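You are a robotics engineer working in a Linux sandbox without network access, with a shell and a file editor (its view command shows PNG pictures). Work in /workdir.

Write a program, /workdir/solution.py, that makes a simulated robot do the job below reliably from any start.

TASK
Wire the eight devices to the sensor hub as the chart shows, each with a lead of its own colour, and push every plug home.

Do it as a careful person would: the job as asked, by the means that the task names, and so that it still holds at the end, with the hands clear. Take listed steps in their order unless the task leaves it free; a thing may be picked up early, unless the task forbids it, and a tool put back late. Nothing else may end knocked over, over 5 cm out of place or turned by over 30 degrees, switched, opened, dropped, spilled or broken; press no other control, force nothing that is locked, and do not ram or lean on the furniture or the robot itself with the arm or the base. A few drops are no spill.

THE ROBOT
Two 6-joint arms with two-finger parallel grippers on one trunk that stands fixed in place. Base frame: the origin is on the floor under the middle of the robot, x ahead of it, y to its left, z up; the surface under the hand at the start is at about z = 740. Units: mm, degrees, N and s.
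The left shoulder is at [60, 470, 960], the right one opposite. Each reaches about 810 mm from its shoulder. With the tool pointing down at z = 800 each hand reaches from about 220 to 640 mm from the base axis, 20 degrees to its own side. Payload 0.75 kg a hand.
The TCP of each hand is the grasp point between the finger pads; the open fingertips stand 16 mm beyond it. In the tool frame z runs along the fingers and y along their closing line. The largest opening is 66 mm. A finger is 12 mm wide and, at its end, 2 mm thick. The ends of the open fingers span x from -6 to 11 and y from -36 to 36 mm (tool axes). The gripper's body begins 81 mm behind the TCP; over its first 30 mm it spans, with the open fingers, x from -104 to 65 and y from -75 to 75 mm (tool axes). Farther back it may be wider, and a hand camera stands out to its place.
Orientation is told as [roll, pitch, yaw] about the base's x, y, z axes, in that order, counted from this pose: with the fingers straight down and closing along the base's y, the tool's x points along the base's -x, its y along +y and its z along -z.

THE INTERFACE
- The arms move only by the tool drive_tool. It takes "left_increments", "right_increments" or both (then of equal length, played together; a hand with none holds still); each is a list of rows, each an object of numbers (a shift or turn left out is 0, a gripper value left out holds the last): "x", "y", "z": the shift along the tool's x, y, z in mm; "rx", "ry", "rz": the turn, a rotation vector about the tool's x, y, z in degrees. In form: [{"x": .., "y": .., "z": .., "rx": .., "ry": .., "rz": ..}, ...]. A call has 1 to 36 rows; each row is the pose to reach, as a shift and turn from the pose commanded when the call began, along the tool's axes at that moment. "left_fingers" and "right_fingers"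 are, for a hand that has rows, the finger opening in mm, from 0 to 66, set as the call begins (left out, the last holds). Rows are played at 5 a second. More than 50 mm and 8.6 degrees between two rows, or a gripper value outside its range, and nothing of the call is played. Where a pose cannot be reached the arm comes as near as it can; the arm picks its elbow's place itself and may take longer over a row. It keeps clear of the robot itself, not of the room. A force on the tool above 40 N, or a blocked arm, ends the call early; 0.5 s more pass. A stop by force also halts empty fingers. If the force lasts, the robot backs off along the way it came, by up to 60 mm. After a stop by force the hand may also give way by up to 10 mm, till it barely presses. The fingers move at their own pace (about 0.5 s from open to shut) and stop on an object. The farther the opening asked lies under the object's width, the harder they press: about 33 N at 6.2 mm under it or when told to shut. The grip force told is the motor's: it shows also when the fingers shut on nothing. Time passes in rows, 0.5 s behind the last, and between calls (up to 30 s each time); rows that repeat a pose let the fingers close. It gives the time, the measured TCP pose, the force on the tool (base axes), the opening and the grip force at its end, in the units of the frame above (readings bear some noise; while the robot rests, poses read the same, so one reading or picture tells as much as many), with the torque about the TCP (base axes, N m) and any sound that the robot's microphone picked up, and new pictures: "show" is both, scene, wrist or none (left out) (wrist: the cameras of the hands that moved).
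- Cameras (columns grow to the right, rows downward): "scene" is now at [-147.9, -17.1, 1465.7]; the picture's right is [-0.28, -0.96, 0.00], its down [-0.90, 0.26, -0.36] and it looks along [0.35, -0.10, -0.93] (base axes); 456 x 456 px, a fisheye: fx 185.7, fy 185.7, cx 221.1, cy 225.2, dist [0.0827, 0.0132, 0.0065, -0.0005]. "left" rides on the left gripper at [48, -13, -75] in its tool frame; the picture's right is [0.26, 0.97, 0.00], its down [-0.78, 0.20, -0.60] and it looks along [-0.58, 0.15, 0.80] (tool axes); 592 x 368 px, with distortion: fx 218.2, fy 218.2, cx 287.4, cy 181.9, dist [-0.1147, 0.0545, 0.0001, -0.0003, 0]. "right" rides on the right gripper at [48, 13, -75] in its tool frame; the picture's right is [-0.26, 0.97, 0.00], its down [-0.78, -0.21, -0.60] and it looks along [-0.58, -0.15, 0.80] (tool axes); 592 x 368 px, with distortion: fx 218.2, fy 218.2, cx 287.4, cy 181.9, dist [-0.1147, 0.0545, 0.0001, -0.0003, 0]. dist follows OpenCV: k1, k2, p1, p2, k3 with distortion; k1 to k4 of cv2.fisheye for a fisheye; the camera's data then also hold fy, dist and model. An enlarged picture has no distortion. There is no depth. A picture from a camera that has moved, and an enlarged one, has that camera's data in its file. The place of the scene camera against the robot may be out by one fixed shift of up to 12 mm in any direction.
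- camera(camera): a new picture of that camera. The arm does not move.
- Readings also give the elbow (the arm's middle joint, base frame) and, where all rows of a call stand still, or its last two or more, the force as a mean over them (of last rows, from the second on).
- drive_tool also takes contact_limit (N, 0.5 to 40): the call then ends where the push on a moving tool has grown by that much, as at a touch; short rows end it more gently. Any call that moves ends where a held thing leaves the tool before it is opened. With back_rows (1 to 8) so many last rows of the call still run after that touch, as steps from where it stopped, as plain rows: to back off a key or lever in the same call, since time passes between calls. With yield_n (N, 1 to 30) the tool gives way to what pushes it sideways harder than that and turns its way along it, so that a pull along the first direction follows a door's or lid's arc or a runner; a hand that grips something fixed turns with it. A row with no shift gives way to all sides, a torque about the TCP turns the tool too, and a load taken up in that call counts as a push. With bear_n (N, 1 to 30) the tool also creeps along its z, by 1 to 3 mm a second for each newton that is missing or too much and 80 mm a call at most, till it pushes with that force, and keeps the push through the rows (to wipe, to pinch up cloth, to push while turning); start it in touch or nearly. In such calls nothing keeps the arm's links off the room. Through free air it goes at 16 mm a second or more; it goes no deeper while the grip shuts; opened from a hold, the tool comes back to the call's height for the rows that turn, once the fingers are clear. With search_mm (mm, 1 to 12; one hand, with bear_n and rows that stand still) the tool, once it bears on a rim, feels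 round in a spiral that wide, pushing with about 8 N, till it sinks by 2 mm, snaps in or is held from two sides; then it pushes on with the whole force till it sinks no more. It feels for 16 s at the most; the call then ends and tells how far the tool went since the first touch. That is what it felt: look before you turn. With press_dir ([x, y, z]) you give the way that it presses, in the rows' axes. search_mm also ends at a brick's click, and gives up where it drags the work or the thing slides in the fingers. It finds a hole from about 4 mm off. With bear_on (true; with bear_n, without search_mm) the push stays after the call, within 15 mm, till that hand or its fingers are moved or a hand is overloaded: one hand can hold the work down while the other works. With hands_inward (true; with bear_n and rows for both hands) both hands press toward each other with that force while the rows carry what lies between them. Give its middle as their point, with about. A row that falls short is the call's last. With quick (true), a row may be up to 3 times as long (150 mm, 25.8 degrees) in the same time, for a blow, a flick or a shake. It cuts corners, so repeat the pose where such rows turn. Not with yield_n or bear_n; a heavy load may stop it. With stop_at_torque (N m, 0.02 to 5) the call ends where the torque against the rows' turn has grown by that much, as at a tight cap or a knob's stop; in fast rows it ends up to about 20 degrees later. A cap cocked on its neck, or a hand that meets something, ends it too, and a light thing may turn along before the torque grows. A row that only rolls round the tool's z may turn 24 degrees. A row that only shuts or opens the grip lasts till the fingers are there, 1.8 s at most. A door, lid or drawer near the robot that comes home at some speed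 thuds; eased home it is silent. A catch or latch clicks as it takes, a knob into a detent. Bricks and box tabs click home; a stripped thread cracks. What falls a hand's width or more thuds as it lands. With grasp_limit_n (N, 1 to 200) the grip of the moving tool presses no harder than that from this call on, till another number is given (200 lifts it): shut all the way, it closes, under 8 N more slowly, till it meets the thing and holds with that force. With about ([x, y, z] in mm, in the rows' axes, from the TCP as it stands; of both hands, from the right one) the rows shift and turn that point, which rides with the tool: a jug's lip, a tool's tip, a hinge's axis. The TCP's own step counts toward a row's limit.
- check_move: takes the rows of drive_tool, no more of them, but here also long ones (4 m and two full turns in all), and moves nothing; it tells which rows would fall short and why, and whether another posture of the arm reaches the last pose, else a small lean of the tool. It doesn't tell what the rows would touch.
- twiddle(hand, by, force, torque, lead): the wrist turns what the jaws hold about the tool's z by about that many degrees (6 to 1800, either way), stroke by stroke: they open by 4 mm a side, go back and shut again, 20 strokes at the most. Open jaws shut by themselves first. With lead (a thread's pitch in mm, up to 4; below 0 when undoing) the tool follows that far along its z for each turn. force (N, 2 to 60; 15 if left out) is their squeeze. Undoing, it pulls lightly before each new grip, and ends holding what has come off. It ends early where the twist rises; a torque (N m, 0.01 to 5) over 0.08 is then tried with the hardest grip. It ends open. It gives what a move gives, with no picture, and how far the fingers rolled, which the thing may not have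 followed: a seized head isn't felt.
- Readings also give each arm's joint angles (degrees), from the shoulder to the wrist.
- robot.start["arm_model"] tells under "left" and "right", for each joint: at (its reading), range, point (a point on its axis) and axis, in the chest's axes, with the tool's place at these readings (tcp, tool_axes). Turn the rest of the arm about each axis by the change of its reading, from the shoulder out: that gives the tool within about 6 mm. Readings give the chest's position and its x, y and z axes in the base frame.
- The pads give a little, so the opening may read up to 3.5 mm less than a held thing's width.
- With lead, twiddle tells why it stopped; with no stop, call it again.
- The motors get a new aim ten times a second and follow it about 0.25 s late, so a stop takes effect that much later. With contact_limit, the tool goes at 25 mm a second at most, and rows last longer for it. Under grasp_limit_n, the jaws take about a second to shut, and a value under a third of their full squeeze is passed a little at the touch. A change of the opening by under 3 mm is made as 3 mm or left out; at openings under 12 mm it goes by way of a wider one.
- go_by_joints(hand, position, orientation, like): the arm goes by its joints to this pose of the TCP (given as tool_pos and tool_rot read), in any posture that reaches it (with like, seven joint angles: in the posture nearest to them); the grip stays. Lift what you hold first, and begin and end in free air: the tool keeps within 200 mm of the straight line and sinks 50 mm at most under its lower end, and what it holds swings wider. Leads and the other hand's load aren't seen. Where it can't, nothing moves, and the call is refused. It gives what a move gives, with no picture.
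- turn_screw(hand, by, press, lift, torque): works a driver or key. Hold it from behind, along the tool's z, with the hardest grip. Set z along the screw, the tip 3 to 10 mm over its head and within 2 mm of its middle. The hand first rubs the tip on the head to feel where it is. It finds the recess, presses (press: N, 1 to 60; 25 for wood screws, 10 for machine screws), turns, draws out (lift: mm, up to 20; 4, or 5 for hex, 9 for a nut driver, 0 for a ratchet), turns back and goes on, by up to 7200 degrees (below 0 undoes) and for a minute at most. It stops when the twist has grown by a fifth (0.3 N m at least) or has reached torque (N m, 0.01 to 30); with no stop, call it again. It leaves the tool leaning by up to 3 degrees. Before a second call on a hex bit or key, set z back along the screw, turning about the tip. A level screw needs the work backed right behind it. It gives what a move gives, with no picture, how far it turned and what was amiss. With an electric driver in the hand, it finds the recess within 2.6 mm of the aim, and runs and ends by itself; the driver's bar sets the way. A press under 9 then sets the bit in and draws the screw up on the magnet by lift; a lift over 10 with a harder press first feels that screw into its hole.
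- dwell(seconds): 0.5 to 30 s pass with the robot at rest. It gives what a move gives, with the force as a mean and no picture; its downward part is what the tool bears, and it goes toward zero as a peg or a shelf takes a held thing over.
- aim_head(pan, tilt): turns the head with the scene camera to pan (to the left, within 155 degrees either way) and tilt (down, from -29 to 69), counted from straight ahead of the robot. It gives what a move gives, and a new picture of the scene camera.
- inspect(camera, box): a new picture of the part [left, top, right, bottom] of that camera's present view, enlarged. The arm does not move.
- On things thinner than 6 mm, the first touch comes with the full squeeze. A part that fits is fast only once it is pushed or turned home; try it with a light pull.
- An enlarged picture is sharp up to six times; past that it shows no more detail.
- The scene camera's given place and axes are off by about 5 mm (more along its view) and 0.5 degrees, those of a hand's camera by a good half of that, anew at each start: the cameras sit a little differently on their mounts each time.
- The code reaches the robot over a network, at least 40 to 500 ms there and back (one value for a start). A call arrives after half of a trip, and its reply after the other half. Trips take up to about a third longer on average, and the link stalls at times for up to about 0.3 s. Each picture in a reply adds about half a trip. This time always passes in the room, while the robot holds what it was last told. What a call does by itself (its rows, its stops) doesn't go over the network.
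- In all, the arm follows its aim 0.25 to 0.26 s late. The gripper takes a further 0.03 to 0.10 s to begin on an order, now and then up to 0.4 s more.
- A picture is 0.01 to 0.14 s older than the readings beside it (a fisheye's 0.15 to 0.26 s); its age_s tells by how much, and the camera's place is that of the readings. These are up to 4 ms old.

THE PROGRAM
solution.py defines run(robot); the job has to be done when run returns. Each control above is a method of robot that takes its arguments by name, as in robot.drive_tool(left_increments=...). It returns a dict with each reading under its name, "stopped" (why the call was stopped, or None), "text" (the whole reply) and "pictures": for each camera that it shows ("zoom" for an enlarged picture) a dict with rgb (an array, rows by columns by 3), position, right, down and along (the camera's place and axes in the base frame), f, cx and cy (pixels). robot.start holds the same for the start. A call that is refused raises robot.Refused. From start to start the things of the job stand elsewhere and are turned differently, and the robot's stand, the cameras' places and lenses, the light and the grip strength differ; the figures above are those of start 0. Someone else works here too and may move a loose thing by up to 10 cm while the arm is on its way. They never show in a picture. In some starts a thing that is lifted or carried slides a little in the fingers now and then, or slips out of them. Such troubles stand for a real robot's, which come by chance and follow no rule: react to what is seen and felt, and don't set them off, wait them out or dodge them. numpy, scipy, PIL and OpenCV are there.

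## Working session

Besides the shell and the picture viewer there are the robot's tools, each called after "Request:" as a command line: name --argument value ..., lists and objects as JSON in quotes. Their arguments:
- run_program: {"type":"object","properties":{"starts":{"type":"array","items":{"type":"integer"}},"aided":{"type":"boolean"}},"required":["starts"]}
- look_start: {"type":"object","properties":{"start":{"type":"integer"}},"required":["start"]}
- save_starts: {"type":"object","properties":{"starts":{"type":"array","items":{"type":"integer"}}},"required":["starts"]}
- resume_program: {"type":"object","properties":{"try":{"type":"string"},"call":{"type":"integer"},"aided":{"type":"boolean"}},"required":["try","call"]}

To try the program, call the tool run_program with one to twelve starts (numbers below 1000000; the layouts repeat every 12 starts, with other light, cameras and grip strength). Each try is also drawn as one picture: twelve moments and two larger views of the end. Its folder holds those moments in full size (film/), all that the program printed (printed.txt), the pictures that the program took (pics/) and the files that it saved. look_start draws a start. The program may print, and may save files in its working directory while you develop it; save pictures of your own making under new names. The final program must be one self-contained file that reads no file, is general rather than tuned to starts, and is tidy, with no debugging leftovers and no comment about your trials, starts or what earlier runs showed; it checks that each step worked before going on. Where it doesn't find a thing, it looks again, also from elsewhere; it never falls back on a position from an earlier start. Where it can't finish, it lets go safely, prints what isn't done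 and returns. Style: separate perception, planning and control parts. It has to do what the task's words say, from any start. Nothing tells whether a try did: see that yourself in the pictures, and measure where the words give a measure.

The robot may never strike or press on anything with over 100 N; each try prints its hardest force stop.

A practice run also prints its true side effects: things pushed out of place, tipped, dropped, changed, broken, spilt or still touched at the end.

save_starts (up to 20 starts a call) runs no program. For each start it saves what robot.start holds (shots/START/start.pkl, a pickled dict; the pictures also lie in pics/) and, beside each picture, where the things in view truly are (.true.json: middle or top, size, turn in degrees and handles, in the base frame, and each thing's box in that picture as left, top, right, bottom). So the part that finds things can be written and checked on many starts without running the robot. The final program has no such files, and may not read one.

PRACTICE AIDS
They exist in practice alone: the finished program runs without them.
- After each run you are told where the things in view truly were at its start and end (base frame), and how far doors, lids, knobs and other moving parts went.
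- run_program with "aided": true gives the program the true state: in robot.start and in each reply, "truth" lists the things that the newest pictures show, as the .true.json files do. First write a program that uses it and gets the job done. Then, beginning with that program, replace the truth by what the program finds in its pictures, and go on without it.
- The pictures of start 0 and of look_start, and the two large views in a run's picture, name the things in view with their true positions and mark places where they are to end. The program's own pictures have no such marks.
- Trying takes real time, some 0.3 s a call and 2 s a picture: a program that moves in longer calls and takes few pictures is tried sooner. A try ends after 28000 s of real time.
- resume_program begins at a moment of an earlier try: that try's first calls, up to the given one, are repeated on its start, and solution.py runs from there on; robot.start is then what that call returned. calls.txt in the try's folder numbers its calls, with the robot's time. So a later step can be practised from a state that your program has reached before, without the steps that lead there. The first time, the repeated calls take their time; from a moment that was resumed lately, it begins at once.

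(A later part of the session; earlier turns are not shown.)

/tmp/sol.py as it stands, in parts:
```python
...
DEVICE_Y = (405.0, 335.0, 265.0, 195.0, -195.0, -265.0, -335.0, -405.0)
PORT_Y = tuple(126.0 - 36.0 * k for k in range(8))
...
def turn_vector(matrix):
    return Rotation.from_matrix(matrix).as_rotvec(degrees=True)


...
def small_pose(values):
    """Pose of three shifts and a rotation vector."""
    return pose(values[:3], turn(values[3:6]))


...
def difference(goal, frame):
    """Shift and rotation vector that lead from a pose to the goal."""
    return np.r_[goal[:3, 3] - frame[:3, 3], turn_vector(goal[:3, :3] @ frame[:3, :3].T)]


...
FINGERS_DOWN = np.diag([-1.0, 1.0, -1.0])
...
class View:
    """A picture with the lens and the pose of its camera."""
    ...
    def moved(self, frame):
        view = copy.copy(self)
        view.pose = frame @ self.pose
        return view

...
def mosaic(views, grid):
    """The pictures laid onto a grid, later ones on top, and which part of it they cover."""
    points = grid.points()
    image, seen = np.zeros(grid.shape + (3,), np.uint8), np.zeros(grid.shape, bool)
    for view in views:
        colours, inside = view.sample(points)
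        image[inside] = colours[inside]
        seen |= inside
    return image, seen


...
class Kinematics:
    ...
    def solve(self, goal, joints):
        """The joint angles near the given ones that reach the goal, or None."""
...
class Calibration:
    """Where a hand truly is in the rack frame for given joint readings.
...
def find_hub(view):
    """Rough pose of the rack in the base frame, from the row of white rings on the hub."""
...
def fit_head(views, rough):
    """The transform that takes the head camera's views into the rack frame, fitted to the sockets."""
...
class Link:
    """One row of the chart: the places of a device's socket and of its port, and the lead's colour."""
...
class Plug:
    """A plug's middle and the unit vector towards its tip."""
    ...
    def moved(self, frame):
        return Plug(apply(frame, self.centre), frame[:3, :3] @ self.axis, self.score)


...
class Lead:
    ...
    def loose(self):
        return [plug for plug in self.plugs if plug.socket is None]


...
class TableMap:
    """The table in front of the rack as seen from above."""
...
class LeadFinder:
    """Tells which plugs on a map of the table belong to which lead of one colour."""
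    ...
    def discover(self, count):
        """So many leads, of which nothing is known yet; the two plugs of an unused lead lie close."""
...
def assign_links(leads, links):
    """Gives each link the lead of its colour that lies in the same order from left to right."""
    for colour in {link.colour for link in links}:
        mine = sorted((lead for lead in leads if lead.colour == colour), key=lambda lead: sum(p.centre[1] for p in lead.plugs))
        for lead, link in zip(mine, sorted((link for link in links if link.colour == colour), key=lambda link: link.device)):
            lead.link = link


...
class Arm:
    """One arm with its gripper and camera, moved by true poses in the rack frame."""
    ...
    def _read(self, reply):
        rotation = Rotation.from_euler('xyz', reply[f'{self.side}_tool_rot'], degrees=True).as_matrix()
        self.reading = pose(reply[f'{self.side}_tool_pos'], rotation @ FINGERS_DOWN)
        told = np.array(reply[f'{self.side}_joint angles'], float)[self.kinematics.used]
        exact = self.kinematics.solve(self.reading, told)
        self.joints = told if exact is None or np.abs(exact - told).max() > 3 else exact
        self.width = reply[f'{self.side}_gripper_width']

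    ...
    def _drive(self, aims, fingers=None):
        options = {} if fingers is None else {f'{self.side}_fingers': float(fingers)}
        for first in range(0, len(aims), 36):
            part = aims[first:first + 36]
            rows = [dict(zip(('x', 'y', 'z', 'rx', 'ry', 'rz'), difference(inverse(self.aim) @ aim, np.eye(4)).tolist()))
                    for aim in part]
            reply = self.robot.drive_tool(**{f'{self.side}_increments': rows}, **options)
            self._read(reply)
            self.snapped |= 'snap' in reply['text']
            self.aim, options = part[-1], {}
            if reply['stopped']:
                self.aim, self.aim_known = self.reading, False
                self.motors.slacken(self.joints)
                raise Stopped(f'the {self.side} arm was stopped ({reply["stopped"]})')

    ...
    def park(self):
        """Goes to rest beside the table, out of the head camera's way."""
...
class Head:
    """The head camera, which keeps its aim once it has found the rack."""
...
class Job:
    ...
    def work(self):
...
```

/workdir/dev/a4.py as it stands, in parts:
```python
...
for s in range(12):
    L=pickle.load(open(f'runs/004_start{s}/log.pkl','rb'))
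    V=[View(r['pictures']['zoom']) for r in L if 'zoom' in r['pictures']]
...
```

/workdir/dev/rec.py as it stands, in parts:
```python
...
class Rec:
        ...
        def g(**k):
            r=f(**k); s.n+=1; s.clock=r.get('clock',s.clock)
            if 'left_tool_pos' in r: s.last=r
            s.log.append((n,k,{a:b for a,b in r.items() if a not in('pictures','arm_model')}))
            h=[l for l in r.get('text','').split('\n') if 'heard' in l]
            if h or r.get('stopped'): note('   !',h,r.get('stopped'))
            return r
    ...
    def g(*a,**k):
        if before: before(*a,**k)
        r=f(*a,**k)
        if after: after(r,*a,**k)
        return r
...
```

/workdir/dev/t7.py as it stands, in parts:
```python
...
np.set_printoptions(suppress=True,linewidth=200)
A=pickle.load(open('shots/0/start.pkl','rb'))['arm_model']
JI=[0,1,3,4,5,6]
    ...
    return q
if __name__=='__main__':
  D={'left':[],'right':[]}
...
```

```bash
cd /workdir; ls src dev; cat > dev/mock.py <<'EOF'
import sys,pickle,time,os; sys.path.insert(0,'/tmp')
import sol; from sol import *
np.set_printoptions(suppress=True,linewidth=200,precision=1)
def layouts():
    if not os.path.exists('/tmp/layouts.pkl'):
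        out=[]
        for s in range(12):
            L=pickle.load(open(f'runs/004_start{s}/log.pkl','rb'))
            V=[View(r['pictures']['zoom']) for r in L if 'zoom' in r['pictures']]
            H=fit_head(V[1:3],find_hub(V[0])); V=[v.moved(H) for v in V]; T=TableMap(V)
            h=Head(None); h.frame=H
            out.append((h.base(),[(l.colour,[(p.centre,p.axis) for p in l.plugs],l.cable) for c in T.plugs for l in LeadFinder(T,c).discover(4)]))
        pickle.dump(out,open('/tmp/layouts.pkl','wb'))
    return pickle.load(open('/tmp/layouts.pkl','rb'))
class Mock:
    Refused=KeyError
    def __init__(s):
        s.start=pickle.load(open('shots/0/start.pkl','rb')); s.r={k:v for k,v in s.start.items() if k!='pictures'}; s.a={h:Arm(s,h) for h in('left','right')}; s.rows=0; s.calls=0; s.minb=99; s.maxj=0
    def put(s,h,T):
        a=s.a[h]; q=a.kinematics.solve(T,a.joints); assert q is not None; s.maxj=max(s.maxj,np.abs(q-a.joints).max()); a.joints=q; a.aim=T; s.minb=min(s.minb,q[4])
        s.r[h+'_tool_pos']=T[:3,3]; s.r[h+'_tool_rot']=Rotation.from_matrix(T[:3,:3]@FINGERS_DOWN).as_euler('xyz',degrees=True); s.r[h+'_joint angles']=np.insert(q,2,0)
    def drive_tool(s,**k):
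        s.calls+=1
        for h in s.a:
            A=s.a[h].aim; last=A; assert len(k.get(h+'_increments',[0]))>0
            for w in k.get(h+'_increments',[]):
                T=A@small_pose([w[c] for c in('x','y','z','rx','ry','rz')]); d=difference(T,last); assert np.linalg.norm(d[:3])<50 and np.linalg.norm(d[3:])<8.6; last=T; s.put(h,T); s.rows+=1
            if h+'_fingers' in k: s.r[h+'_gripper_width']=max(k[h+'_fingers'],13.5)
        return dict(s.r,stopped=None,text='snap')
    def go_by_joints(s,**k): return dict(s.r,stopped=None,text='')
LINKS=[Link(d,PORT_Y[p-1],{'Y':'yellow','G':'grey'}[c]) for d,p,c in zip(DEVICE_Y,(2,4,5,1,3,8,6,7),'YGYGGYGY')]
def make(n):
    base,L=layouts()[n]; R=Mock(); job=Job(R)
    for a in job.arms: a.park(); a.calibration=Calibration(a.kinematics,base,a.calibration.given_mount); a.motors.SAG=a.motors.FRICTION=a.motors.LOADED_FRICTION=np.zeros(6); a.motors.STIFFNESS=np.full(6,1e3)
    job.links=LINKS; job.leads=[Lead(c,[Plug(*p) for p in ps],cable=cb) for c,ps,cb in L]; assign_links(job.leads,LINKS); return R,job,base
if __name__=='__main__':
    sol.fit_plug=lambda v,g,*a:Plug(g.centre,g.axis,.8); sol.find_hole=lambda *a:np.zeros(2)
    class FV:
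        rgb=None
        def project(s,p): return p
    Arm.look=lambda s,*a:FV(); sol.bilinear=lambda *a:None; Job.survey=lambda s:None
    w=Job.wire
    def wire(s,lead,plug,socket,g):
        sol.colour_name=lambda c:lead.colour; R.minb=99; R.maxj=0; w(s,lead,plug,socket,g); print('%d%s%d/%d/%d c%.0f b%.0f j%.0f'%(socket,g.arm.side[0].upper(),g.lean,abs(g.roll),abs(g.socket_roll),g.cost,R.minb,R.maxj),end='; ')
    Job.wire=wire
    for n in range(12):
        R,job,base=make(n); print('\nlayout',n,base[:3,3],turn_vector(base[:3,:3])[2].round(1)); job.work()
        print('\n  left over',[(l.link.device,p.centre,round(p.heading)) for l in job.leads for p in l.loose()],R.rows,R.calls)
EOF
time python dev/mock.py
```

```text
dev:
a1.py
a10.py
a2.py
a3.py
a4.py
a5.py
a6.py
a7.py
a8.py
a9.py
base.py
cam.py
ctl.py
draw.py
e1.py
e2.py
kin.py
mk.sh
mont.py
rec.py
show.py
t1.py
t2.py
t3.py
t4.py
t5.py
t6.py
t7.py
t8.py
t9.py
v1.py

src:
00_head.py
10_geometry.py
15_arm.py
20_rack.py
25_leads.py
28_close.py
30_plan.py
40_control.py
50_job.py

layout 0 [-542.3   37.3 -740. ] 0.0
195L25/0/0 c0 b36 j12; 126L32/0/0 c1 b37 j13; -195R25/0/0 c0 b27 j12; 54R25/0/35 c2 b12 j13; -265R25/0/0 c0 b20 j10; -126R25/0/0 c0 b30 j11; -18L28/0/35 c5 b15 j14; 265L25/0/0 c0 b28 j14; -54R16/0/16 c2 b15 j10; -335R16/0/0 c1 b16 j9; 18L25/0/35 c2 b12 j12; 335L25/0/0 c0 b21 j11; -90R16/8/8 c5 b12 j10; -405R16/8/0 c3 b16 j11; 90L25/0/16 c0 b27 j12; 405L25/0/0 c0 b15 j20; 
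  left over [] 1231 226

layout 1 [-547.8   13.1 -740. ] -0.1
195L25/0/0 c0 b33 j12; 126L25/0/0 c0 b41 j12; -195R25/0/0 c0 b30 j12; 54R28/0/35 c4 b13 j12; -265R25/0/0 c1 b23 j14; -126R25/0/0 c0 b38 j16; -18L28/0/35 c3 b11 j11; 265L25/0/0 c0 b26 j10; -54R25/0/16 c0 b27 j11; -335R25/0/0 c0 b17 j17; 18L25/0/29 c2 b17 j12; 335L25/0/0 c0 b19 j13; -90R22/0/8 c0 b17 j11; -405R19/0/0 c0 b17 j9; 90L25/0/8 c0 b22 j11; 405L25/0/0 c0 b14 j15; 
  left over [] 1232 226

layout 2 [-554.8   21.3 -740. ] -0.4
195L25/0/0 c0 b34 j15; 126L25/8/8 c2 b33 j14; -195R25/0/0 c0 b26 j11; 54R28/0/35 c4 b13 j12; -265R25/0/0 c0 b23 j11; -126R25/0/0 c0 b26 j11; -18L22/0/35 c5 b17 j11; 265L22/0/0 c0 b17 j10; -54R16/0/23 c2 b14 j9; -335R16/0/0 c2 b13 j9; 18L28/0/29 c2 b16 j16; 335L25/0/0 c0 b20 j16; 90L25/0/16 c0 b20 j10; 405L22/0/0 c0 b17 j14; -90R16/0/16 c2 b15 j10; -405R25/0/0 c0 b13 j19; 
  left over [] 1231 226

layout 3 [-545.7   38.4 -740. ] -0.1
195L25/0/0 c0 b36 j13; 126L32/0/0 c2 b40 j13; -195R25/0/0 c0 b27 j14; 54R25/0/35 c2 b12 j15; -265R25/0/0 c0 b21 j10; -126R25/0/0 c0 b31 j11; -18L28/0/35 c5 b15 j11; 265L25/0/0 c0 b20 j10; -54R25/0/8 c0 b34 j16; -335R25/0/0 c0 b15 j15; 18L25/0/35 c2 b12 j9; 335L25/0/0 c0 b17 j9; -90R16/0/8 c1 b17 j10; -405R16/0/0 c1 b18 j9; 90L19/0/23 c1 b15 j9; 405L22/0/0 c0 b16 j17; 
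  left over [] 1232 226

layout 4 [-549.1   23.8 -740. ] 0.1
195L25/0/0 c0 b31 j12; 126L25/0/8 c0 b33 j13; -195R25/0/0 c0 b29 j12; 54L32/0/16 c3 b28 j13; -265R25/0/0 c0 b22 j13; -126R25/0/0 c0 b37 j14; -18L28/0/35 c4 b13 j11; 265L25/0/0 c0 b19 j11; -54R25/0/8 c0 b18 j11; -335R22/0/0 c0 b17 j10; 18L22/0/35 c3 b15 j9; 335L25/0/0 c0 b20 j11; -90R25/0/0 c0 b17 j16; -405R25/0/0 c1 b12 j20; 90L25/0/16 c0 b25 j11; 405L25/0/0 c0 b14 j21; 
  left over [] 1240 226

layout 5 [-532.7   31.9 -740. ] -0.2
195L25/0/0 c0 b34 j16; 126L25/0/0 c1 b43 j15; -195R25/0/0 c0 b27 j14; 54R28/0/29 c2 b18 j14; -265R19/0/0 c1 b14 j10; -126R22/0/0 c0 b16 j11; -18L28/0/35 c3 b13 j11; 265L25/0/0 c0 b24 j11; -54R25/0/8 c0 b18 j11; -335R22/0/0 c0 b16 j9; 18L25/0/29 c2 b18 j10; 335L28/0/0 c1 b17 j10; 90L25/0/8 c0 b17 j14; 405L19/0/0 c1 b15 j9; -90R25/0/0 c0 b16 j19; -405R16/0/0 c2 b14 j13; 
  left over [] 1226 226

layout 6 [-548.7   30.9 -740. ] -0.3
195L25/0/0 c0 b24 j13; 126L25/0/8 c0 b33 j13; -195R25/0/0 c0 b28 j12; 54R28/0/35 c3 b11 j12; -265R25/0/0 c0 b22 j12; -126R25/0/0 c0 b36 j13; -18L28/0/35 c4 b14 j13; 265L25/0/0 c0 b27 j12; -54R25/0/8 c0 b35 j15; -335R25/0/0 c0 b16 j16; 18L28/0/29 c2 b17 j13; 335L25/0/0 c0 b20 j12; -90R25/0/0 c0 b29 j12; -405R22/0/0 c0 b17 j18; 90L16/0/23 c2 b15 j9; 405L16/0/0 c2 b14 j9; 
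  left over [] 1238 226

layout 7 [-550.5   32.1 -740. ] -0.2
195L25/0/0 c0 b35 j12; 126L32/0/0 c1 b37 j12; -195R25/0/0 c0 b28 j13; 54R28/0/35 c3 b11 j13; -265R25/0/0 c0 b22 j12; -126R25/0/0 c0 b36 j13; -18L28/0/35 c5 b14 j13; 265L25/0/0 c0 b28 j11; -54R25/0/8 c0 b17 j12; -335R19/0/0 c1 b14 j9; 18L25/0/35 c2 b12 j9; 335L22/0/0 c0 b17 j9; -90R19/0/8 c1 b16 j10; -405R16/0/0 c1 b17 j11; 90L19/0/23 c2 b15 j9; 405L16/0/0 c1 b15 j9; 
  left over [] 1235 226

layout 8 [-549.    30.4 -740. ] -0.0
195L25/0/0 c0 b29 j11; 126L25/0/8 c0 b33 j11; -195R25/0/0 c0 b28 j14; 54L28/0/23 c1 b21 j13; -265R25/0/0 c0 b21 j10; -126R25/0/0 c0 b32 j11; -18L28/0/35 c4 b14 j13; 265L25/0/0 c0 b22 j11; -54R25/0/8 c0 b18 j11; -335R22/0/0 c0 b18 j10; 18L22/0/35 c3 b15 j9; 335L19/0/0 c0 b18 j8; -90R16/0/8 c1 b18 j10; -405R16/0/0 c1 b18 j9; 90L16/0/23 c2 b17 j9; 405L19/0/0 c1 b14 j16; 
  left over [] 1239 226

layout 9 [-551.8   31.5 -740. ] -0.1
195L25/0/0 c0 b34 j11; 126L25/0/8 c0 b34 j11; -195R25/0/0 c0 b24 j11; 54R28/0/35 c3 b11 j11; -265R25/0/0 c0 b18 j9; -126R25/0/0 c0 b23 j10; -18L28/0/35 c5 b15 j15; 265L25/0/0 c0 b28 j14; -54R19/0/16 c1 b16 j10; -335R16/0/0 c1 b16 j9; 18L19/0/35 c4 b16 j10; 335L16/0/0 c1 b18 j8; -90R25/0/0 c0 b19 j11; -405R25/0/0 c0 b12 j19; 90L16/0/23 c2 b15 j9; 405L16/0/0 c2 b12 j9; 
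  left over [] 1224 226

layout 10 [-549.6   31.6 -740. ] -0.3
195L25/0/0 c0 b33 j12; 126L25/0/8 c0 b33 j13; -195R25/0/0 c0 b28 j12; 54R28/0/35 c3 b11 j13; -265R25/0/0 c0 b22 j10; -126R25/0/0 c0 b35 j11; -18L28/0/35 c4 b14 j13; 265L25/0/0 c0 b27 j12; -54R16/0/16 c3 b13 j10; -335R16/0/0 c2 b13 j9; 18L25/0/35 c3 b12 j9; 335L22/0/0 c0 b18 j10; 90L19/0/23 c1 b17 j9; 405L25/0/0 c0 b15 j17; -90R25/0/0 c0 b13 j21; -405R16/0/0 c2 b13 j9; 
  left over [] 1239 226

layout 11 [-534.5   28.  -740. ] -0.1
195L25/0/0 c0 b34 j13; 126L25/0/0 c0 b43 j13; -195R25/0/0 c0 b24 j11; 54R25/0/35 c2 b12 j13; -265R25/0/0 c0 b21 j14; -126R25/0/0 c0 b30 j12; -18L28/0/35 c3 b12 j12; 265L25/0/0 c0 b22 j10; -54R19/0/8 c1 b16 j11; -335R19/0/0 c1 b16 j9; 18L19/0/35 c3 b17 j9; 335L19/0/0 c0 b18 j9; -90R19/0/0 c1 b15 j11; -405R25/8/0 c3 b11 j37; 90L22/0/16 c1 b16 j10; 405L25/0/0 c0 b14 j15; 
  left over [] 1231 226
real	1m32.611s
user	1m31.166s
sys	0m1.659s
```

Request:
run_program --starts '[18,19,20,21,22,23,24,25]' --aided true

```text
start 18: the program ran to its end; ended at 526 s after 299 calls; force stops 0; side effects: none; picture: runs/017_start18/film.png
truly, at the start (base frame, mm): yellow lead middle [293.0, 362.0, 743.0]; yellow plug middle [418.0, 354.0, 747.0], turned -104.0 degrees; yellow plug middle [407.0, 309.0, 747.0], turned -104.0 degrees; grey lead middle [276.0, 227.0, 743.0]; grey plug middle [398.0, 264.0, 747.0], turned -83.0 degrees; grey plug middle [403.0, 219.0, 747.0], turned -83.0 degrees; yellow lead middle [336.0, 148.0, 744.0]; yellow plug middle [463.0, 179.0, 747.0], turned -85.0 degrees; yellow plug middle [464.0, 140.0, 747.0], turned -85.0 degrees; grey lead middle [284.0, 90.0, 745.0]; grey plug middle [402.0, 62.0, 747.0], turned -118.0 degrees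; grey plug middle [390.0, 15.0, 747.0], turned -115.0 degrees; grey lead middle [346.0, -54.0, 743.0]; yellow lead middle [339.0, -149.0, 743.0]; yellow plug middle [468.0, -141.0, 747.0], turned -97.0 degrees; yellow plug middle [463.0, -187.0, 747.0], turned -97.0 degrees
truly, at the end (base frame, mm): yellow lead middle [293.0, 362.0, 743.0]; yellow plug middle [418.0, 354.0, 747.0], turned -104.0 degrees; yellow plug middle [407.0, 309.0, 747.0], turned -104.0 degrees; grey lead middle [241.0, 220.0, 744.0]; grey plug middle [374.0, 204.0, 747.0], turned -109.0 degrees; grey plug middle [339.0, 141.0, 752.0], turned -104.0 degrees; yellow lead middle [334.0, 177.0, 744.0]; yellow plug middle [464.0, 179.0, 747.0], turned -94.0 degrees; yellow plug middle [458.0, 162.0, 748.0], turned -86.0 degrees; grey lead middle [406.0, 149.0, 751.0]; grey plug middle [527.0, 164.0, 782.0], turned -87.0 degrees; grey plug middle [520.0, 166.0, 747.0], turned -71.0 degrees; grey lead middle [368.0, 38.0, 743.0]; grey plug middle [471.0, 123.0, 747.0], turned -54.0 degrees; grey plug middle [488.0, 65.0, 747.0], turned -64.0 degrees; yellow lead middle [332.0, -126.0, 743.0]
Trying again: a plug is not where it was seen.
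Trying again: the fingers landed on something.
Trying again: the fingers missed a plug.
Trying again: a plug does not go into its socket.
Trying again: the fingers missed a plug.
Trying again: the fingers missed a plug.
Trying again: a plug is not where it was seen.
Trying again: a plug is not where it was seen.
Trying again: the fingers missed a plug.
Trying again: the fingers missed a plug.
Not done: the yellow lead from device 6 from the left to port 8.
Not done: the yellow lead from device 8 from the left to port 7.
Not done: the yellow lead from device 1 from the left to port 2.
Not done: the yellow lead from device 3 from the left to port 5.
Not done: the grey lead from device 5 from the left to port 3.
Not done: the grey lead from device 2 from the left to port 4.
Not done: the grey lead from device 7 from the left to port 6.

start 19: the program crashed; ended at 332 s after 222 calls; force stops 1, the hardest at 40 N; side effects: io plugb is still touched; picture: runs/017_start19/film.png
truly, at the start (base frame, mm): yellow lead middle [305.0, 363.0, 743.0]; yellow plug middle [430.0, 378.0, 747.0], turned -93.0 degrees; yellow plug middle [427.0, 332.0, 747.0], turned -93.0 degrees; grey lead middle [347.0, 257.0, 743.0]; grey plug middle [474.0, 243.0, 747.0], turned -107.0 degrees; grey plug middle [461.0, 199.0, 747.0], turned -107.0 degrees; yellow lead middle [355.0, 109.0, 744.0]; yellow plug middle [486.0, 135.0, 747.0], turned -91.0 degrees; yellow plug middle [479.0, 93.0, 747.0], turned -83.0 degrees; grey lead middle [370.0, 45.0, 744.0]; grey plug middle [494.0, 29.0, 747.0], turned -107.0 degrees; grey plug middle [484.0, -8.0, 747.0], turned -105.0 degrees; grey lead middle [343.0, -58.0, 743.0]; grey plug middle [471.0, -56.0, 747.0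], turned -99.0 degrees; grey plug middle [464.0, -102.0, 747.0], turned -99.0 degrees; yellow lead middle [295.0, -152.0, 743.0]
truly, at the end (base frame, mm): yellow lead middle [305.0, 363.0, 743.0]; yellow plug middle [430.0, 378.0, 747.0], turned -93.0 degrees; yellow plug middle [427.0, 332.0, 747.0], turned -93.0 degrees; grey lead middle [347.0, 257.0, 743.0]; grey plug middle [474.0, 243.0, 747.0], turned -107.0 degrees; grey plug middle [461.0, 199.0, 747.0], turned -107.0 degrees; yellow lead middle [424.0, 92.0, 787.0]; yellow plug middle [529.0, 235.0, 782.0], turned -90.0 degrees; yellow plug middle [526.0, -47.0, 781.0], turned -95.0 degrees; grey lead middle [418.0, 120.0, 773.0]; grey plug middle [528.0, 165.0, 780.0], turned -90.0 degrees; grey plug middle [529.0, 96.0, 782.0], turned -90.0 degrees; grey lead middle [389.0, -207.0, 753.0]; grey plug middle [464.0, -88.0, 747.0], turned -43.0 degrees; yellow lead middle [405.0, -229.0, 762.0]; grey lead middle [278.0, -295.0, 743.0]
 the commanded pose is now the measured one).
Trying again: the left arm was stopped (stopped in row 2 (left hand): the arm was blocked; the commanded pose is now the measured one).
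Traceback (most recent call last):
  File "solution.py", line 1417, in wire
    hand.seat(socket, grip.socket_roll)
    ~~~~~~~~~^^^^^^^^^^^^^^^^^^^^^^^^^^
  File "solution.py", line 1478, in g
    r=f(*a,**k)
  File "solution.py", line 1351, in seat
    elif self._push_home(lambda depth: at(depth, aim)):
         ~~~~~~~~~~~~~~~^^^^^^^^^^^^^^^^^^^^^^^^^^^^^^
  File "solution.py", line 1361, in _push_home
    arm.press([(at(depth), force) for depth, force in steps], self.held.at(PLUG_HALF))
    ~~~~~~~~~^^^^^^^^^^^^^^^^^^^^^^^^^^^^^^^^^^^^^^^^^^^^^^^^^^^^^^^^^^^^^^^^^^^^^^^^^
  File "solution.py", line 1478, in g
    r=f(*a,**k)
  File "solution.py", line 1170, in press
    self._drive(aims[1:] + aims[-1:])
    ~~~~~~~~~~~^^^^^^^^^^^^^^^^^^^^^^
  File "solution.py", line 1138, in _drive
    raise Stopped(f'the {self.side} arm was stopped ({reply["stopped"]})')
<run_path>.Stopped: the left arm was stopped (stopped in row 2 (left hand): the arm was blocked; the commanded pose is now the measured one)

During handling of the above exception, another exception occurred:

Traceback (most recent call last):
  File "solution.py", line 1504, in run
    try: _run(robot)
         ~~~~^^^^^^^
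  File "solution.py", line 1443, in run
    job.work()
    ~~~~~~~~^^
  File "solution.py", line 1436, in work
    self.wire(*step)
    ~~~~~~~~~^^^^^^^
  File "solution.py", line 1424, in wire
    grip.arm.move(shifted(grip.arm.tool, -30 * X), shifted(grip.arm.tool, (-40, 0, 35)))
    ~~~~~~~~~~~~~^^^^^^^^^^^^^^^^^^^^^^^^^^^^^^^^^^^^^^^^^^^^^^^^^^^^^^^^^^^^^^^^^^^^^^^
  File "solution.py", line 1478, in g
    r=f(*a,**k)
  File "solution.py", line 1158, in move
    self._drive(aims[1:] + aims[-1:] * hold, fingers)
    ~~~~~~~~~~~^^^^^^^^^^^^^^^^^^^^^^^^^^^^^^^^^^^^^^
  File "solution.py", line 1138, in _drive
    raise Stopped(f'the {self.side} arm was stopped ({reply["stopped"]})')
<run_path>.Stopped: the left arm was stopped (stopped in row 2 (left hand): the force on the tool passed its limit at 40 N (the readings are from after the stop); the commanded pose is now the measured one)

start 20: the program crashed; ended at 402 s after 268 calls; force stops 1, the hardest at 40 N; side effects: none; picture: runs/017_start20/film.png
truly, at the start (base frame, mm): yellow lead middle [339.0, 422.0, 743.0]; yellow plug middle [463.0, 401.0, 747.0], turned -110.0 degrees; yellow plug middle [447.0, 358.0, 747.0], turned -110.0 degrees; grey lead middle [340.0, 296.0, 743.0]; grey plug middle [465.0, 269.0, 747.0], turned -112.0 degrees; grey plug middle [448.0, 227.0, 747.0], turned -112.0 degrees; yellow lead middle [281.0, 171.0, 743.0]; yellow plug middle [410.0, 159.0, 747.0], turned -105.0 degrees; yellow plug middle [398.0, 115.0, 747.0], turned -105.0 degrees; grey lead middle [369.0, 114.0, 744.0]; grey plug middle [482.0, 65.0, 747.0], turned -123.0 degrees; grey lead middle [273.0, -27.0, 743.0]; grey plug middle [401.0, -31.0, 747.0], turned -102.0 degrees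; grey plug middle [391.0, -76.0, 747.0], turned -102.0 degrees; yellow lead middle [358.0, -152.0, 743.0]; yellow plug middle [478.0, -103.0, 747.0], turned -78.0 degrees
truly, at the end (base frame, mm): yellow lead middle [339.0, 422.0, 743.0]; yellow plug middle [463.0, 401.0, 747.0], turned -110.0 degrees; yellow plug middle [447.0, 358.0, 747.0], turned -110.0 degrees; grey lead middle [409.0, 93.0, 757.0]; grey plug middle [496.0, 249.0, 747.0], turned -40.0 degrees; grey plug middle [526.0, -11.0, 782.0], turned -91.0 degrees; yellow lead middle [427.0, 95.0, 764.0]; yellow plug middle [528.0, 235.0, 783.0], turned -90.0 degrees; yellow plug middle [528.0, -47.0, 782.0], turned -93.0 degrees; grey lead middle [407.0, 90.0, 751.0]; grey plug middle [519.0, 106.0, 747.0], turned -91.0 degrees; grey plug middle [526.0, 96.0, 781.0], turned -89.0 degrees; grey lead middle [421.0, -97.0, 761.0]; grey plug middle [528.0, 24.0, 782.0], turned -91.0 degrees; yellow lead middle [404.0, -158.0, 751.0]; yellow plug middle [521.0, -120.0, 747.0], turned -64.0 degrees
rying again: the fingers landed on something.
Trying again: the left arm was stopped (stopped in row 2 (left hand): the arm was blocked; the commanded pose is now the measured one).
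Traceback (most recent call last):
  File "solution.py", line 1417, in wire
    hand.seat(socket, grip.socket_roll)
    ~~~~~~~~~^^^^^^^^^^^^^^^^^^^^^^^^^^
  File "solution.py", line 1478, in g
    r=f(*a,**k)
  File "solution.py", line 1351, in seat
    elif self._push_home(lambda depth: at(depth, aim)):
         ~~~~~~~~~~~~~~~^^^^^^^^^^^^^^^^^^^^^^^^^^^^^^
  File "solution.py", line 1361, in _push_home
    arm.press([(at(depth), force) for depth, force in steps], self.held.at(PLUG_HALF))
    ~~~~~~~~~^^^^^^^^^^^^^^^^^^^^^^^^^^^^^^^^^^^^^^^^^^^^^^^^^^^^^^^^^^^^^^^^^^^^^^^^^
  File "solution.py", line 1478, in g
    r=f(*a,**k)
  File "solution.py", line 1170, in press
    self._drive(aims[1:] + aims[-1:])
    ~~~~~~~~~~~^^^^^^^^^^^^^^^^^^^^^^
  File "solution.py", line 1138, in _drive
    raise Stopped(f'the {self.side} arm was stopped ({reply["stopped"]})')
<run_path>.Stopped: the left arm was stopped (stopped in row 2 (left hand): the arm was blocked; the commanded pose is now the measured one)

During handling of the above exception, another exception occurred:

Traceback (most recent call last):
  File "solution.py", line 1504, in run
    try: _run(robot)
         ~~~~^^^^^^^
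  File "solution.py", line 1443, in run
    job.work()
    ~~~~~~~~^^
  File "solution.py", line 1436, in work
    self.wire(*step)
    ~~~~~~~~~^^^^^^^
  File "solution.py", line 1424, in wire
    grip.arm.move(shifted(grip.arm.tool, -30 * X), shifted(grip.arm.tool, (-40, 0, 35)))
    ~~~~~~~~~~~~~^^^^^^^^^^^^^^^^^^^^^^^^^^^^^^^^^^^^^^^^^^^^^^^^^^^^^^^^^^^^^^^^^^^^^^^
  File "solution.py", line 1478, in g
    r=f(*a,**k)
  File "solution.py", line 1158, in move
    self._drive(aims[1:] + aims[-1:] * hold, fingers)
    ~~~~~~~~~~~^^^^^^^^^^^^^^^^^^^^^^^^^^^^^^^^^^^^^^
  File "solution.py", line 1138, in _drive
    raise Stopped(f'the {self.side} arm was stopped ({reply["stopped"]})')
<run_path>.Stopped: the left arm was stopped (stopped in row 3 (left hand): the force on the tool passed its limit at 40 N (the readings are from after the stop); the commanded pose is now the measured one)

start 21: the program crashed; ended at 228 s after 157 calls; force stops 1, the hardest at 40 N; side effects: io pluga is still touched; picture: runs/017_start21/film.png
truly, at the start (base frame, mm): yellow lead middle [279.0, 369.0, 745.0]; yellow plug middle [409.0, 372.0, 747.0], turned -100.0 degrees; yellow plug middle [393.0, 328.0, 747.0], turned -97.0 degrees; grey lead middle [290.0, 298.0, 744.0]; grey plug middle [411.0, 267.0, 747.0], turned -114.0 degrees; grey plug middle [396.0, 223.0, 747.0], turned -115.0 degrees; yellow lead middle [293.0, 85.0, 743.0]; yellow plug middle [407.0, 147.0, 747.0], turned -71.0 degrees; yellow plug middle [421.0, 105.0, 747.0], turned -71.0 degrees; grey lead middle [372.0, 104.0, 749.0]; grey lead middle [338.0, -149.0, 743.0]; grey plug middle [442.0, -76.0, 747.0], turned -64.0 degrees; grey plug middle [462.0, -117.0, 747.0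], turned -64.0 degrees; yellow lead middle [342.0, -227.0, 743.0]; yellow plug middle [466.0, -188.0, 747.0], turned -83.0 degrees; yellow plug middle [472.0, -234.0, 747.0], turned -83.0 degrees
truly, at the end (base frame, mm): yellow lead middle [279.0, 369.0, 745.0]; yellow plug middle [409.0, 372.0, 747.0], turned -100.0 degrees; yellow plug middle [393.0, 328.0, 747.0], turned -97.0 degrees; grey lead middle [290.0, 298.0, 744.0]; grey plug middle [411.0, 267.0, 747.0], turned -114.0 degrees; yellow lead middle [297.0, 90.0, 743.0]; yellow plug middle [421.0, 109.0, 747.0], turned -71.0 degrees; grey lead middle [434.0, 84.0, 762.0]; grey plug middle [520.0, 64.0, 751.0], turned 106.0 degrees; grey plug middle [525.0, 96.0, 780.0], turned -90.0 degrees; grey lead middle [398.0, -8.0, 756.0]; grey plug middle [524.0, 23.0, 781.0], turned -86.0 degrees; grey plug middle [520.0, -68.0, 747.0], turned -106.0 degrees; yellow lead middle [342.0, -227.0, 743.0]; yellow plug middle [466.0, -188.0, 747.0], turned -83.0 degrees; grey lead middle [276.0, -306.0, 743.0]
in: a plug does not go into its socket.
Trying again: the right arm was stopped (stopped in row 2 (right hand): the arm was blocked; the commanded pose is now the measured one).
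Traceback (most recent call last):
  File "solution.py", line 1417, in wire
    hand.seat(socket, grip.socket_roll)
    ~~~~~~~~~^^^^^^^^^^^^^^^^^^^^^^^^^^
  File "solution.py", line 1478, in g
    r=f(*a,**k)
  File "solution.py", line 1351, in seat
    elif self._push_home(lambda depth: at(depth, aim)):
         ~~~~~~~~~~~~~~~^^^^^^^^^^^^^^^^^^^^^^^^^^^^^^
  File "solution.py", line 1361, in _push_home
    arm.press([(at(depth), force) for depth, force in steps], self.held.at(PLUG_HALF))
    ~~~~~~~~~^^^^^^^^^^^^^^^^^^^^^^^^^^^^^^^^^^^^^^^^^^^^^^^^^^^^^^^^^^^^^^^^^^^^^^^^^
  File "solution.py", line 1478, in g
    r=f(*a,**k)
  File "solution.py", line 1170, in press
    self._drive(aims[1:] + aims[-1:])
    ~~~~~~~~~~~^^^^^^^^^^^^^^^^^^^^^^
  File "solution.py", line 1138, in _drive
    raise Stopped(f'the {self.side} arm was stopped ({reply["stopped"]})')
<run_path>.Stopped: the right arm was stopped (stopped in row 2 (right hand): the arm was blocked; the commanded pose is now the measured one)

During handling of the above exception, another exception occurred:

Traceback (most recent call last):
  File "solution.py", line 1504, in run
    try: _run(robot)
         ~~~~^^^^^^^
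  File "solution.py", line 1443, in run
    job.work()
    ~~~~~~~~^^
  File "solution.py", line 1436, in work
    self.wire(*step)
    ~~~~~~~~~^^^^^^^
  File "solution.py", line 1424, in wire
    grip.arm.move(shifted(grip.arm.tool, -30 * X), shifted(grip.arm.tool, (-40, 0, 35)))
    ~~~~~~~~~~~~~^^^^^^^^^^^^^^^^^^^^^^^^^^^^^^^^^^^^^^^^^^^^^^^^^^^^^^^^^^^^^^^^^^^^^^^
  File "solution.py", line 1478, in g
    r=f(*a,**k)
  File "solution.py", line 1158, in move
    self._drive(aims[1:] + aims[-1:] * hold, fingers)
    ~~~~~~~~~~~^^^^^^^^^^^^^^^^^^^^^^^^^^^^^^^^^^^^^^
  File "solution.py", line 1138, in _drive
    raise Stopped(f'the {self.side} arm was stopped ({reply["stopped"]})')
<run_path>.Stopped: the right arm was stopped (stopped in row 3 (right hand): the force on the tool passed its limit at 40 N (the readings are from after the stop); the commanded pose is now the measured one)

start 22: the program ran to its end; ended at 1128 s after 671 calls; force stops 1, the hardest at 40 N; side effects: none; picture: runs/017_start22/film.png
truly, at the start (base frame, mm): yellow lead middle [349.0, 358.0, 745.0]; yellow plug middle [463.0, 386.0, 748.0], turned 112.0 degrees; yellow plug middle [474.0, 348.0, 747.0], turned 83.0 degrees; grey lead middle [362.0, 276.0, 743.0]; grey plug middle [488.0, 249.0, 747.0], turned -110.0 degrees; grey plug middle [471.0, 213.0, 747.0], turned -110.0 degrees; yellow lead middle [288.0, 130.0, 743.0]; yellow plug middle [417.0, 139.0, 747.0], turned -96.0 degrees; yellow plug middle [413.0, 94.0, 747.0], turned -96.0 degrees; grey lead middle [303.0, 61.0, 743.0]; grey plug middle [428.0, 45.0, 747.0], turned -108.0 degrees; grey plug middle [414.0, 2.0, 747.0], turned -108.0 degrees; grey lead middle [271.0, -98.0,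 743.0]; grey plug middle [393.0, -58.0, 747.0], turned -82.0 degrees; grey plug middle [399.0, -104.0, 747.0], turned -82.0 degrees; yellow lead middle [369.0, -162.0, 743.0]
truly, at the end (base frame, mm): yellow lead middle [451.0, 212.0, 769.0]; yellow plug middle [528.0, 374.0, 782.0], turned 91.0 degrees; yellow plug middle [528.0, 59.0, 781.0], turned 91.0 degrees; grey lead middle [453.0, 192.0, 757.0]; grey plug middle [540.0, 269.0, 747.0], turned 0.0 degrees; grey plug middle [482.0, 52.0, 749.0], turned -149.0 degrees; yellow lead middle [428.0, 93.0, 761.0]; yellow plug middle [527.0, 234.0, 783.0], turned -88.0 degrees; yellow plug middle [528.0, -47.0, 782.0], turned -93.0 degrees; grey lead middle [424.0, 155.0, 754.0]; grey plug middle [528.0, 165.0, 782.0], turned -90.0 degrees; grey plug middle [526.0, 96.0, 780.0], turned -89.0 degrees; grey lead middle [440.0, -100.0, 771.0]; grey plug middle [528.0, -225.0, 783.0], turned -91.0 degrees; grey plug middle [528.0, 24.0, 783.0], turned -90.0 degrees; yellow lead middle [459.0, -220.0, 759.0]
Trying again: the right arm was stopped (stopped in row 2 (right hand): the arm was blocked; the commanded pose is now the measured one).
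Trying again: a plug is not where it was seen.
Trying again: the left arm was stopped (stopped in row 8 (left hand): the held thing left the tool; the commanded pose is now the measured one).
Trying again: a plug does not go into its socket.
Trying again: the right arm was stopped (stopped in row 2 (right hand): the force on the tool passed its limit at 40 N (the readings are from after the stop); the commanded pose is now the measured one).
Trying again: the fingers landed on something.
Trying again: a plug is not where it was seen.
Trying again: a plug is not where it was seen.
Trying again: a plug is not where it was seen.
Trying again: a plug is not where it was seen.
Not done: the yellow lead from device 6 from the left to port 8.
Not done: the grey lead from device 2 from the left to port 4.

start 23: the program ran to its end; ended at 714 s after 469 calls; force stops 1, the hardest at 40 N; side effects: none; picture: runs/017_start23/film.png
truly, at the start (base frame, mm): yellow lead middle [367.0, 347.0, 758.0]; yellow plug middle [457.0, 423.0, 747.0], turned 133.0 degrees; yellow plug middle [488.0, 381.0, 747.0], turned 103.0 degrees; grey lead middle [349.0, 299.0, 755.0]; grey plug middle [469.0, 254.0, 747.0], turned 68.0 degrees; grey plug middle [445.0, 222.0, 747.0], turned 51.0 degrees; yellow lead middle [349.0, 157.0, 743.0]; yellow plug middle [476.0, 133.0, 747.0], turned -111.0 degrees; yellow plug middle [460.0, 90.0, 747.0], turned -111.0 degrees; grey lead middle [304.0, 26.0, 743.0]; grey plug middle [430.0, 26.0, 747.0], turned -100.0 degrees; grey plug middle [422.0, -19.0, 747.0], turned -100.0 degrees; grey lead middle [302.0, -138.0, 743.0]; grey plug middle [396.0, -71.0, 747.0], turned -74.0 degrees; grey plug middle [437.0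, -110.0, 747.0], turned -74.0 degrees; yellow lead middle [327.0, -153.0, 748.0]
truly, at the end (base frame, mm): yellow lead middle [442.0, 217.0, 783.0]; yellow plug middle [528.0, 375.0, 782.0], turned -89.0 degrees; yellow plug middle [528.0, 60.0, 782.0], turned 90.0 degrees; grey lead middle [396.0, 292.0, 763.0]; grey plug middle [528.0, 305.0, 782.0], turned 85.0 degrees; grey plug middle [473.0, 181.0, 747.0], turned 36.0 degrees; yellow lead middle [429.0, 89.0, 763.0]; yellow plug middle [528.0, 234.0, 781.0], turned -88.0 degrees; yellow plug middle [528.0, -48.0, 783.0], turned -89.0 degrees; grey lead middle [408.0, 134.0, 756.0]; grey plug middle [528.0, 165.0, 781.0], turned -90.0 degrees; grey plug middle [528.0, 97.0, 781.0], turned -92.0 degrees; grey lead middle [437.0, -187.0, 774.0]; grey plug middle [493.0, -36.0, 747.0], turned -57.0 degrees; grey plug middle [528.0, -225.0, 783.0], turned -90.0 degrees; yellow lead middle [428.0, -242.0, 753.0]
Trying again: a plug does not go into its socket.
Trying again: the fingers landed on something.
Trying again: the right arm was stopped (stopped in row 11 (right hand): the force on the tool passed its limit at 40 N (the readings are from after the stop); the commanded pose is now the measured one).
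Trying again: a plug is not where it was seen.
Not done: the yellow lead from device 8 from the left to port 7.
Not done: the yellow lead from device 6 from the left to port 8.
Not done: the grey lead from device 2 from the left to port 4.

start 24: the program ran to its end; ended at 927 s after 528 calls; force stops 2, the hardest at 40 N; side effects: none; picture: runs/017_start24/film.png
truly, at the start (base frame, mm): yellow lead middle [328.0, 283.0, 743.0]; yellow plug middle [436.0, 347.0, 747.0], turned -70.0 degrees; yellow plug middle [452.0, 303.0, 747.0], turned -70.0 degrees; grey lead middle [332.0, 206.0, 743.0]; grey plug middle [452.0, 251.0, 747.0], turned -80.0 degrees; grey plug middle [460.0, 206.0, 747.0], turned -80.0 degrees; yellow lead middle [291.0, 91.0, 743.0]; yellow plug middle [413.0, 134.0, 747.0], turned -81.0 degrees; yellow plug middle [421.0, 89.0, 747.0], turned -81.0 degrees; grey lead middle [371.0, 56.0, 744.0]; grey plug middle [478.0, -11.0, 747.0], turned -114.0 degrees; grey lead middle [292.0, -121.0, 743.0]; grey plug middle [408.0, -67.0, 747.0], turned -73.0 degrees; grey plug middle [420.0, -111.0, 747.0], turned -80.0 degrees; yellow lead middle [339.0, -184.0, 743.0]; yellow plug middle [467.0, -151.0, 747.0], turned -85.0 degrees
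truly, at the end (base frame, mm): yellow lead middle [406.0, 401.0, 753.0]; yellow plug middle [528.0, 375.0, 782.0], turned -90.0 degrees; yellow plug middle [479.0, 509.0, 747.0], turned -35.0 degrees; grey lead middle [381.0, 74.0, 751.0]; grey plug middle [362.0, 248.0, 748.0], turned 34.0 degrees; grey plug middle [528.0, -13.0, 781.0], turned -84.0 degrees; yellow lead middle [377.0, 173.0, 754.0]; yellow plug middle [522.0, 234.0, 779.0], turned -87.0 degrees; yellow plug middle [452.0, 174.0, 765.0], turned -37.0 degrees; grey lead middle [414.0, 156.0, 758.0]; grey plug middle [528.0, 165.0, 781.0], turned -90.0 degrees; grey plug middle [528.0, 96.0, 782.0], turned -90.0 degrees; grey lead middle [422.0, -100.0, 763.0]; grey plug middle [528.0, 24.0, 783.0], turned -90.0 degrees; grey plug middle [528.0, -225.0, 782.0], turned -90.0 degrees; yellow lead middle [406.0, -225.0, 761.0]
Trying again: the right arm was stopped (stopped in row 2 (right hand): the arm was blocked; the commanded pose is now the measured one).
Trying again: the left arm was stopped (stopped in row 3 (left hand): the force on the tool passed its limit at 40 N (the readings are from after the stop); the commanded pose is now the measured one).
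Trying again: the left arm was stopped (stopped in row 2 (left hand): the force on the tool passed its limit at 40 N (the readings are from after the stop); the commanded pose is now the measured one).
Trying again: the right arm was stopped (stopped in row 2 (right hand): the arm was blocked; the commanded pose is now the measured one).
Trying again: a plug does not go into its socket.
Trying again: a plug is not where it was seen.
Trying again: a plug is not where it was seen.
Trying again: a plug is not where it was seen.
Trying again: a plug is not where it was seen.
Trying again: a plug is not where it was seen.
Not done: the yellow lead from device 1 from the left to port 2.
Not done: the yellow lead from device 3 from the left to port 5.
Not done: the grey lead from device 7 from the left to port 6.

start 25: the program ran to its end; ended at 853 s after 562 calls; force stops 1, the hardest at 40 N; side effects: none; picture: runs/017_start25/film.png
truly, at the start (base frame, mm): yellow lead middle [373.0, 335.0, 743.0]; yellow plug middle [487.0, 389.0, 747.0], turned -75.0 degrees; yellow plug middle [498.0, 344.0, 747.0], turned -75.0 degrees; grey lead middle [298.0, 233.0, 743.0]; grey plug middle [414.0, 287.0, 747.0], turned -75.0 degrees; grey plug middle [425.0, 242.0, 747.0], turned -75.0 degrees; yellow lead middle [359.0, 153.0, 743.0]; yellow plug middle [486.0, 178.0, 747.0], turned -89.0 degrees; yellow plug middle [487.0, 132.0, 747.0], turned -89.0 degrees; grey lead middle [338.0, 51.0, 743.0]; grey lead middle [321.0, -113.0, 744.0]; grey plug middle [449.0, -82.0, 747.0], turned -82.0 degrees; grey plug middle [442.0, -113.0, 747.0], turned -78.0 degrees; yellow lead middle [293.0, -160.0, 744.0]; yellow plug middle [413.0, -192.0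, 747.0], turned -116.0 degrees; yellow plug middle [413.0, -213.0, 747.0], turned -106.0 degrees
truly, at the end (base frame, mm): yellow lead middle [440.0, 218.0, 781.0]; yellow plug middle [528.0, 375.0, 783.0], turned -89.0 degrees; yellow plug middle [528.0, 61.0, 783.0], turned -91.0 degrees; grey lead middle [433.0, 144.0, 782.0]; grey plug middle [526.0, 304.0, 781.0], turned -88.0 degrees; grey plug middle [528.0, -11.0, 782.0], turned -93.0 degrees; yellow lead middle [402.0, 190.0, 752.0]; yellow plug middle [528.0, 235.0, 783.0], turned -91.0 degrees; yellow plug middle [482.0, 190.0, 747.0], turned 2.0 degrees; grey lead middle [432.0, 115.0, 768.0]; grey plug middle [527.0, 165.0, 781.0], turned -90.0 degrees; grey plug middle [528.0, 96.0, 782.0], turned -91.0 degrees; grey lead middle [446.0, -116.0, 768.0]; grey plug middle [332.0, 4.0, 749.0], turned -144.0 degrees; grey plug middle [419.0, -138.0, 755.0], turned -132.0 degrees; yellow lead middle [468.0, -162.0, 772.0]
Trying again: the left arm was stopped (stopped in row 2 (left hand): the force on the tool passed its limit at 40 N (the readings are from after the stop); the commanded pose is now the measured one).
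Trying again: a plug does not go into its socket.
Trying again: the fingers landed on something.
Trying again: a plug is not where it was seen.
Trying again: a plug is not where it was seen.
Trying again: a plug is not where it was seen.
Trying again: a plug is not where it was seen.
Trying again: a plug is not where it was seen.
Trying again: a plug is not where it was seen.
Trying again: a plug is not where it was seen.
Not done: the yellow lead from device 3 from the left to port 5.
Not done: the grey lead from device 7 from the left to port 6.
```

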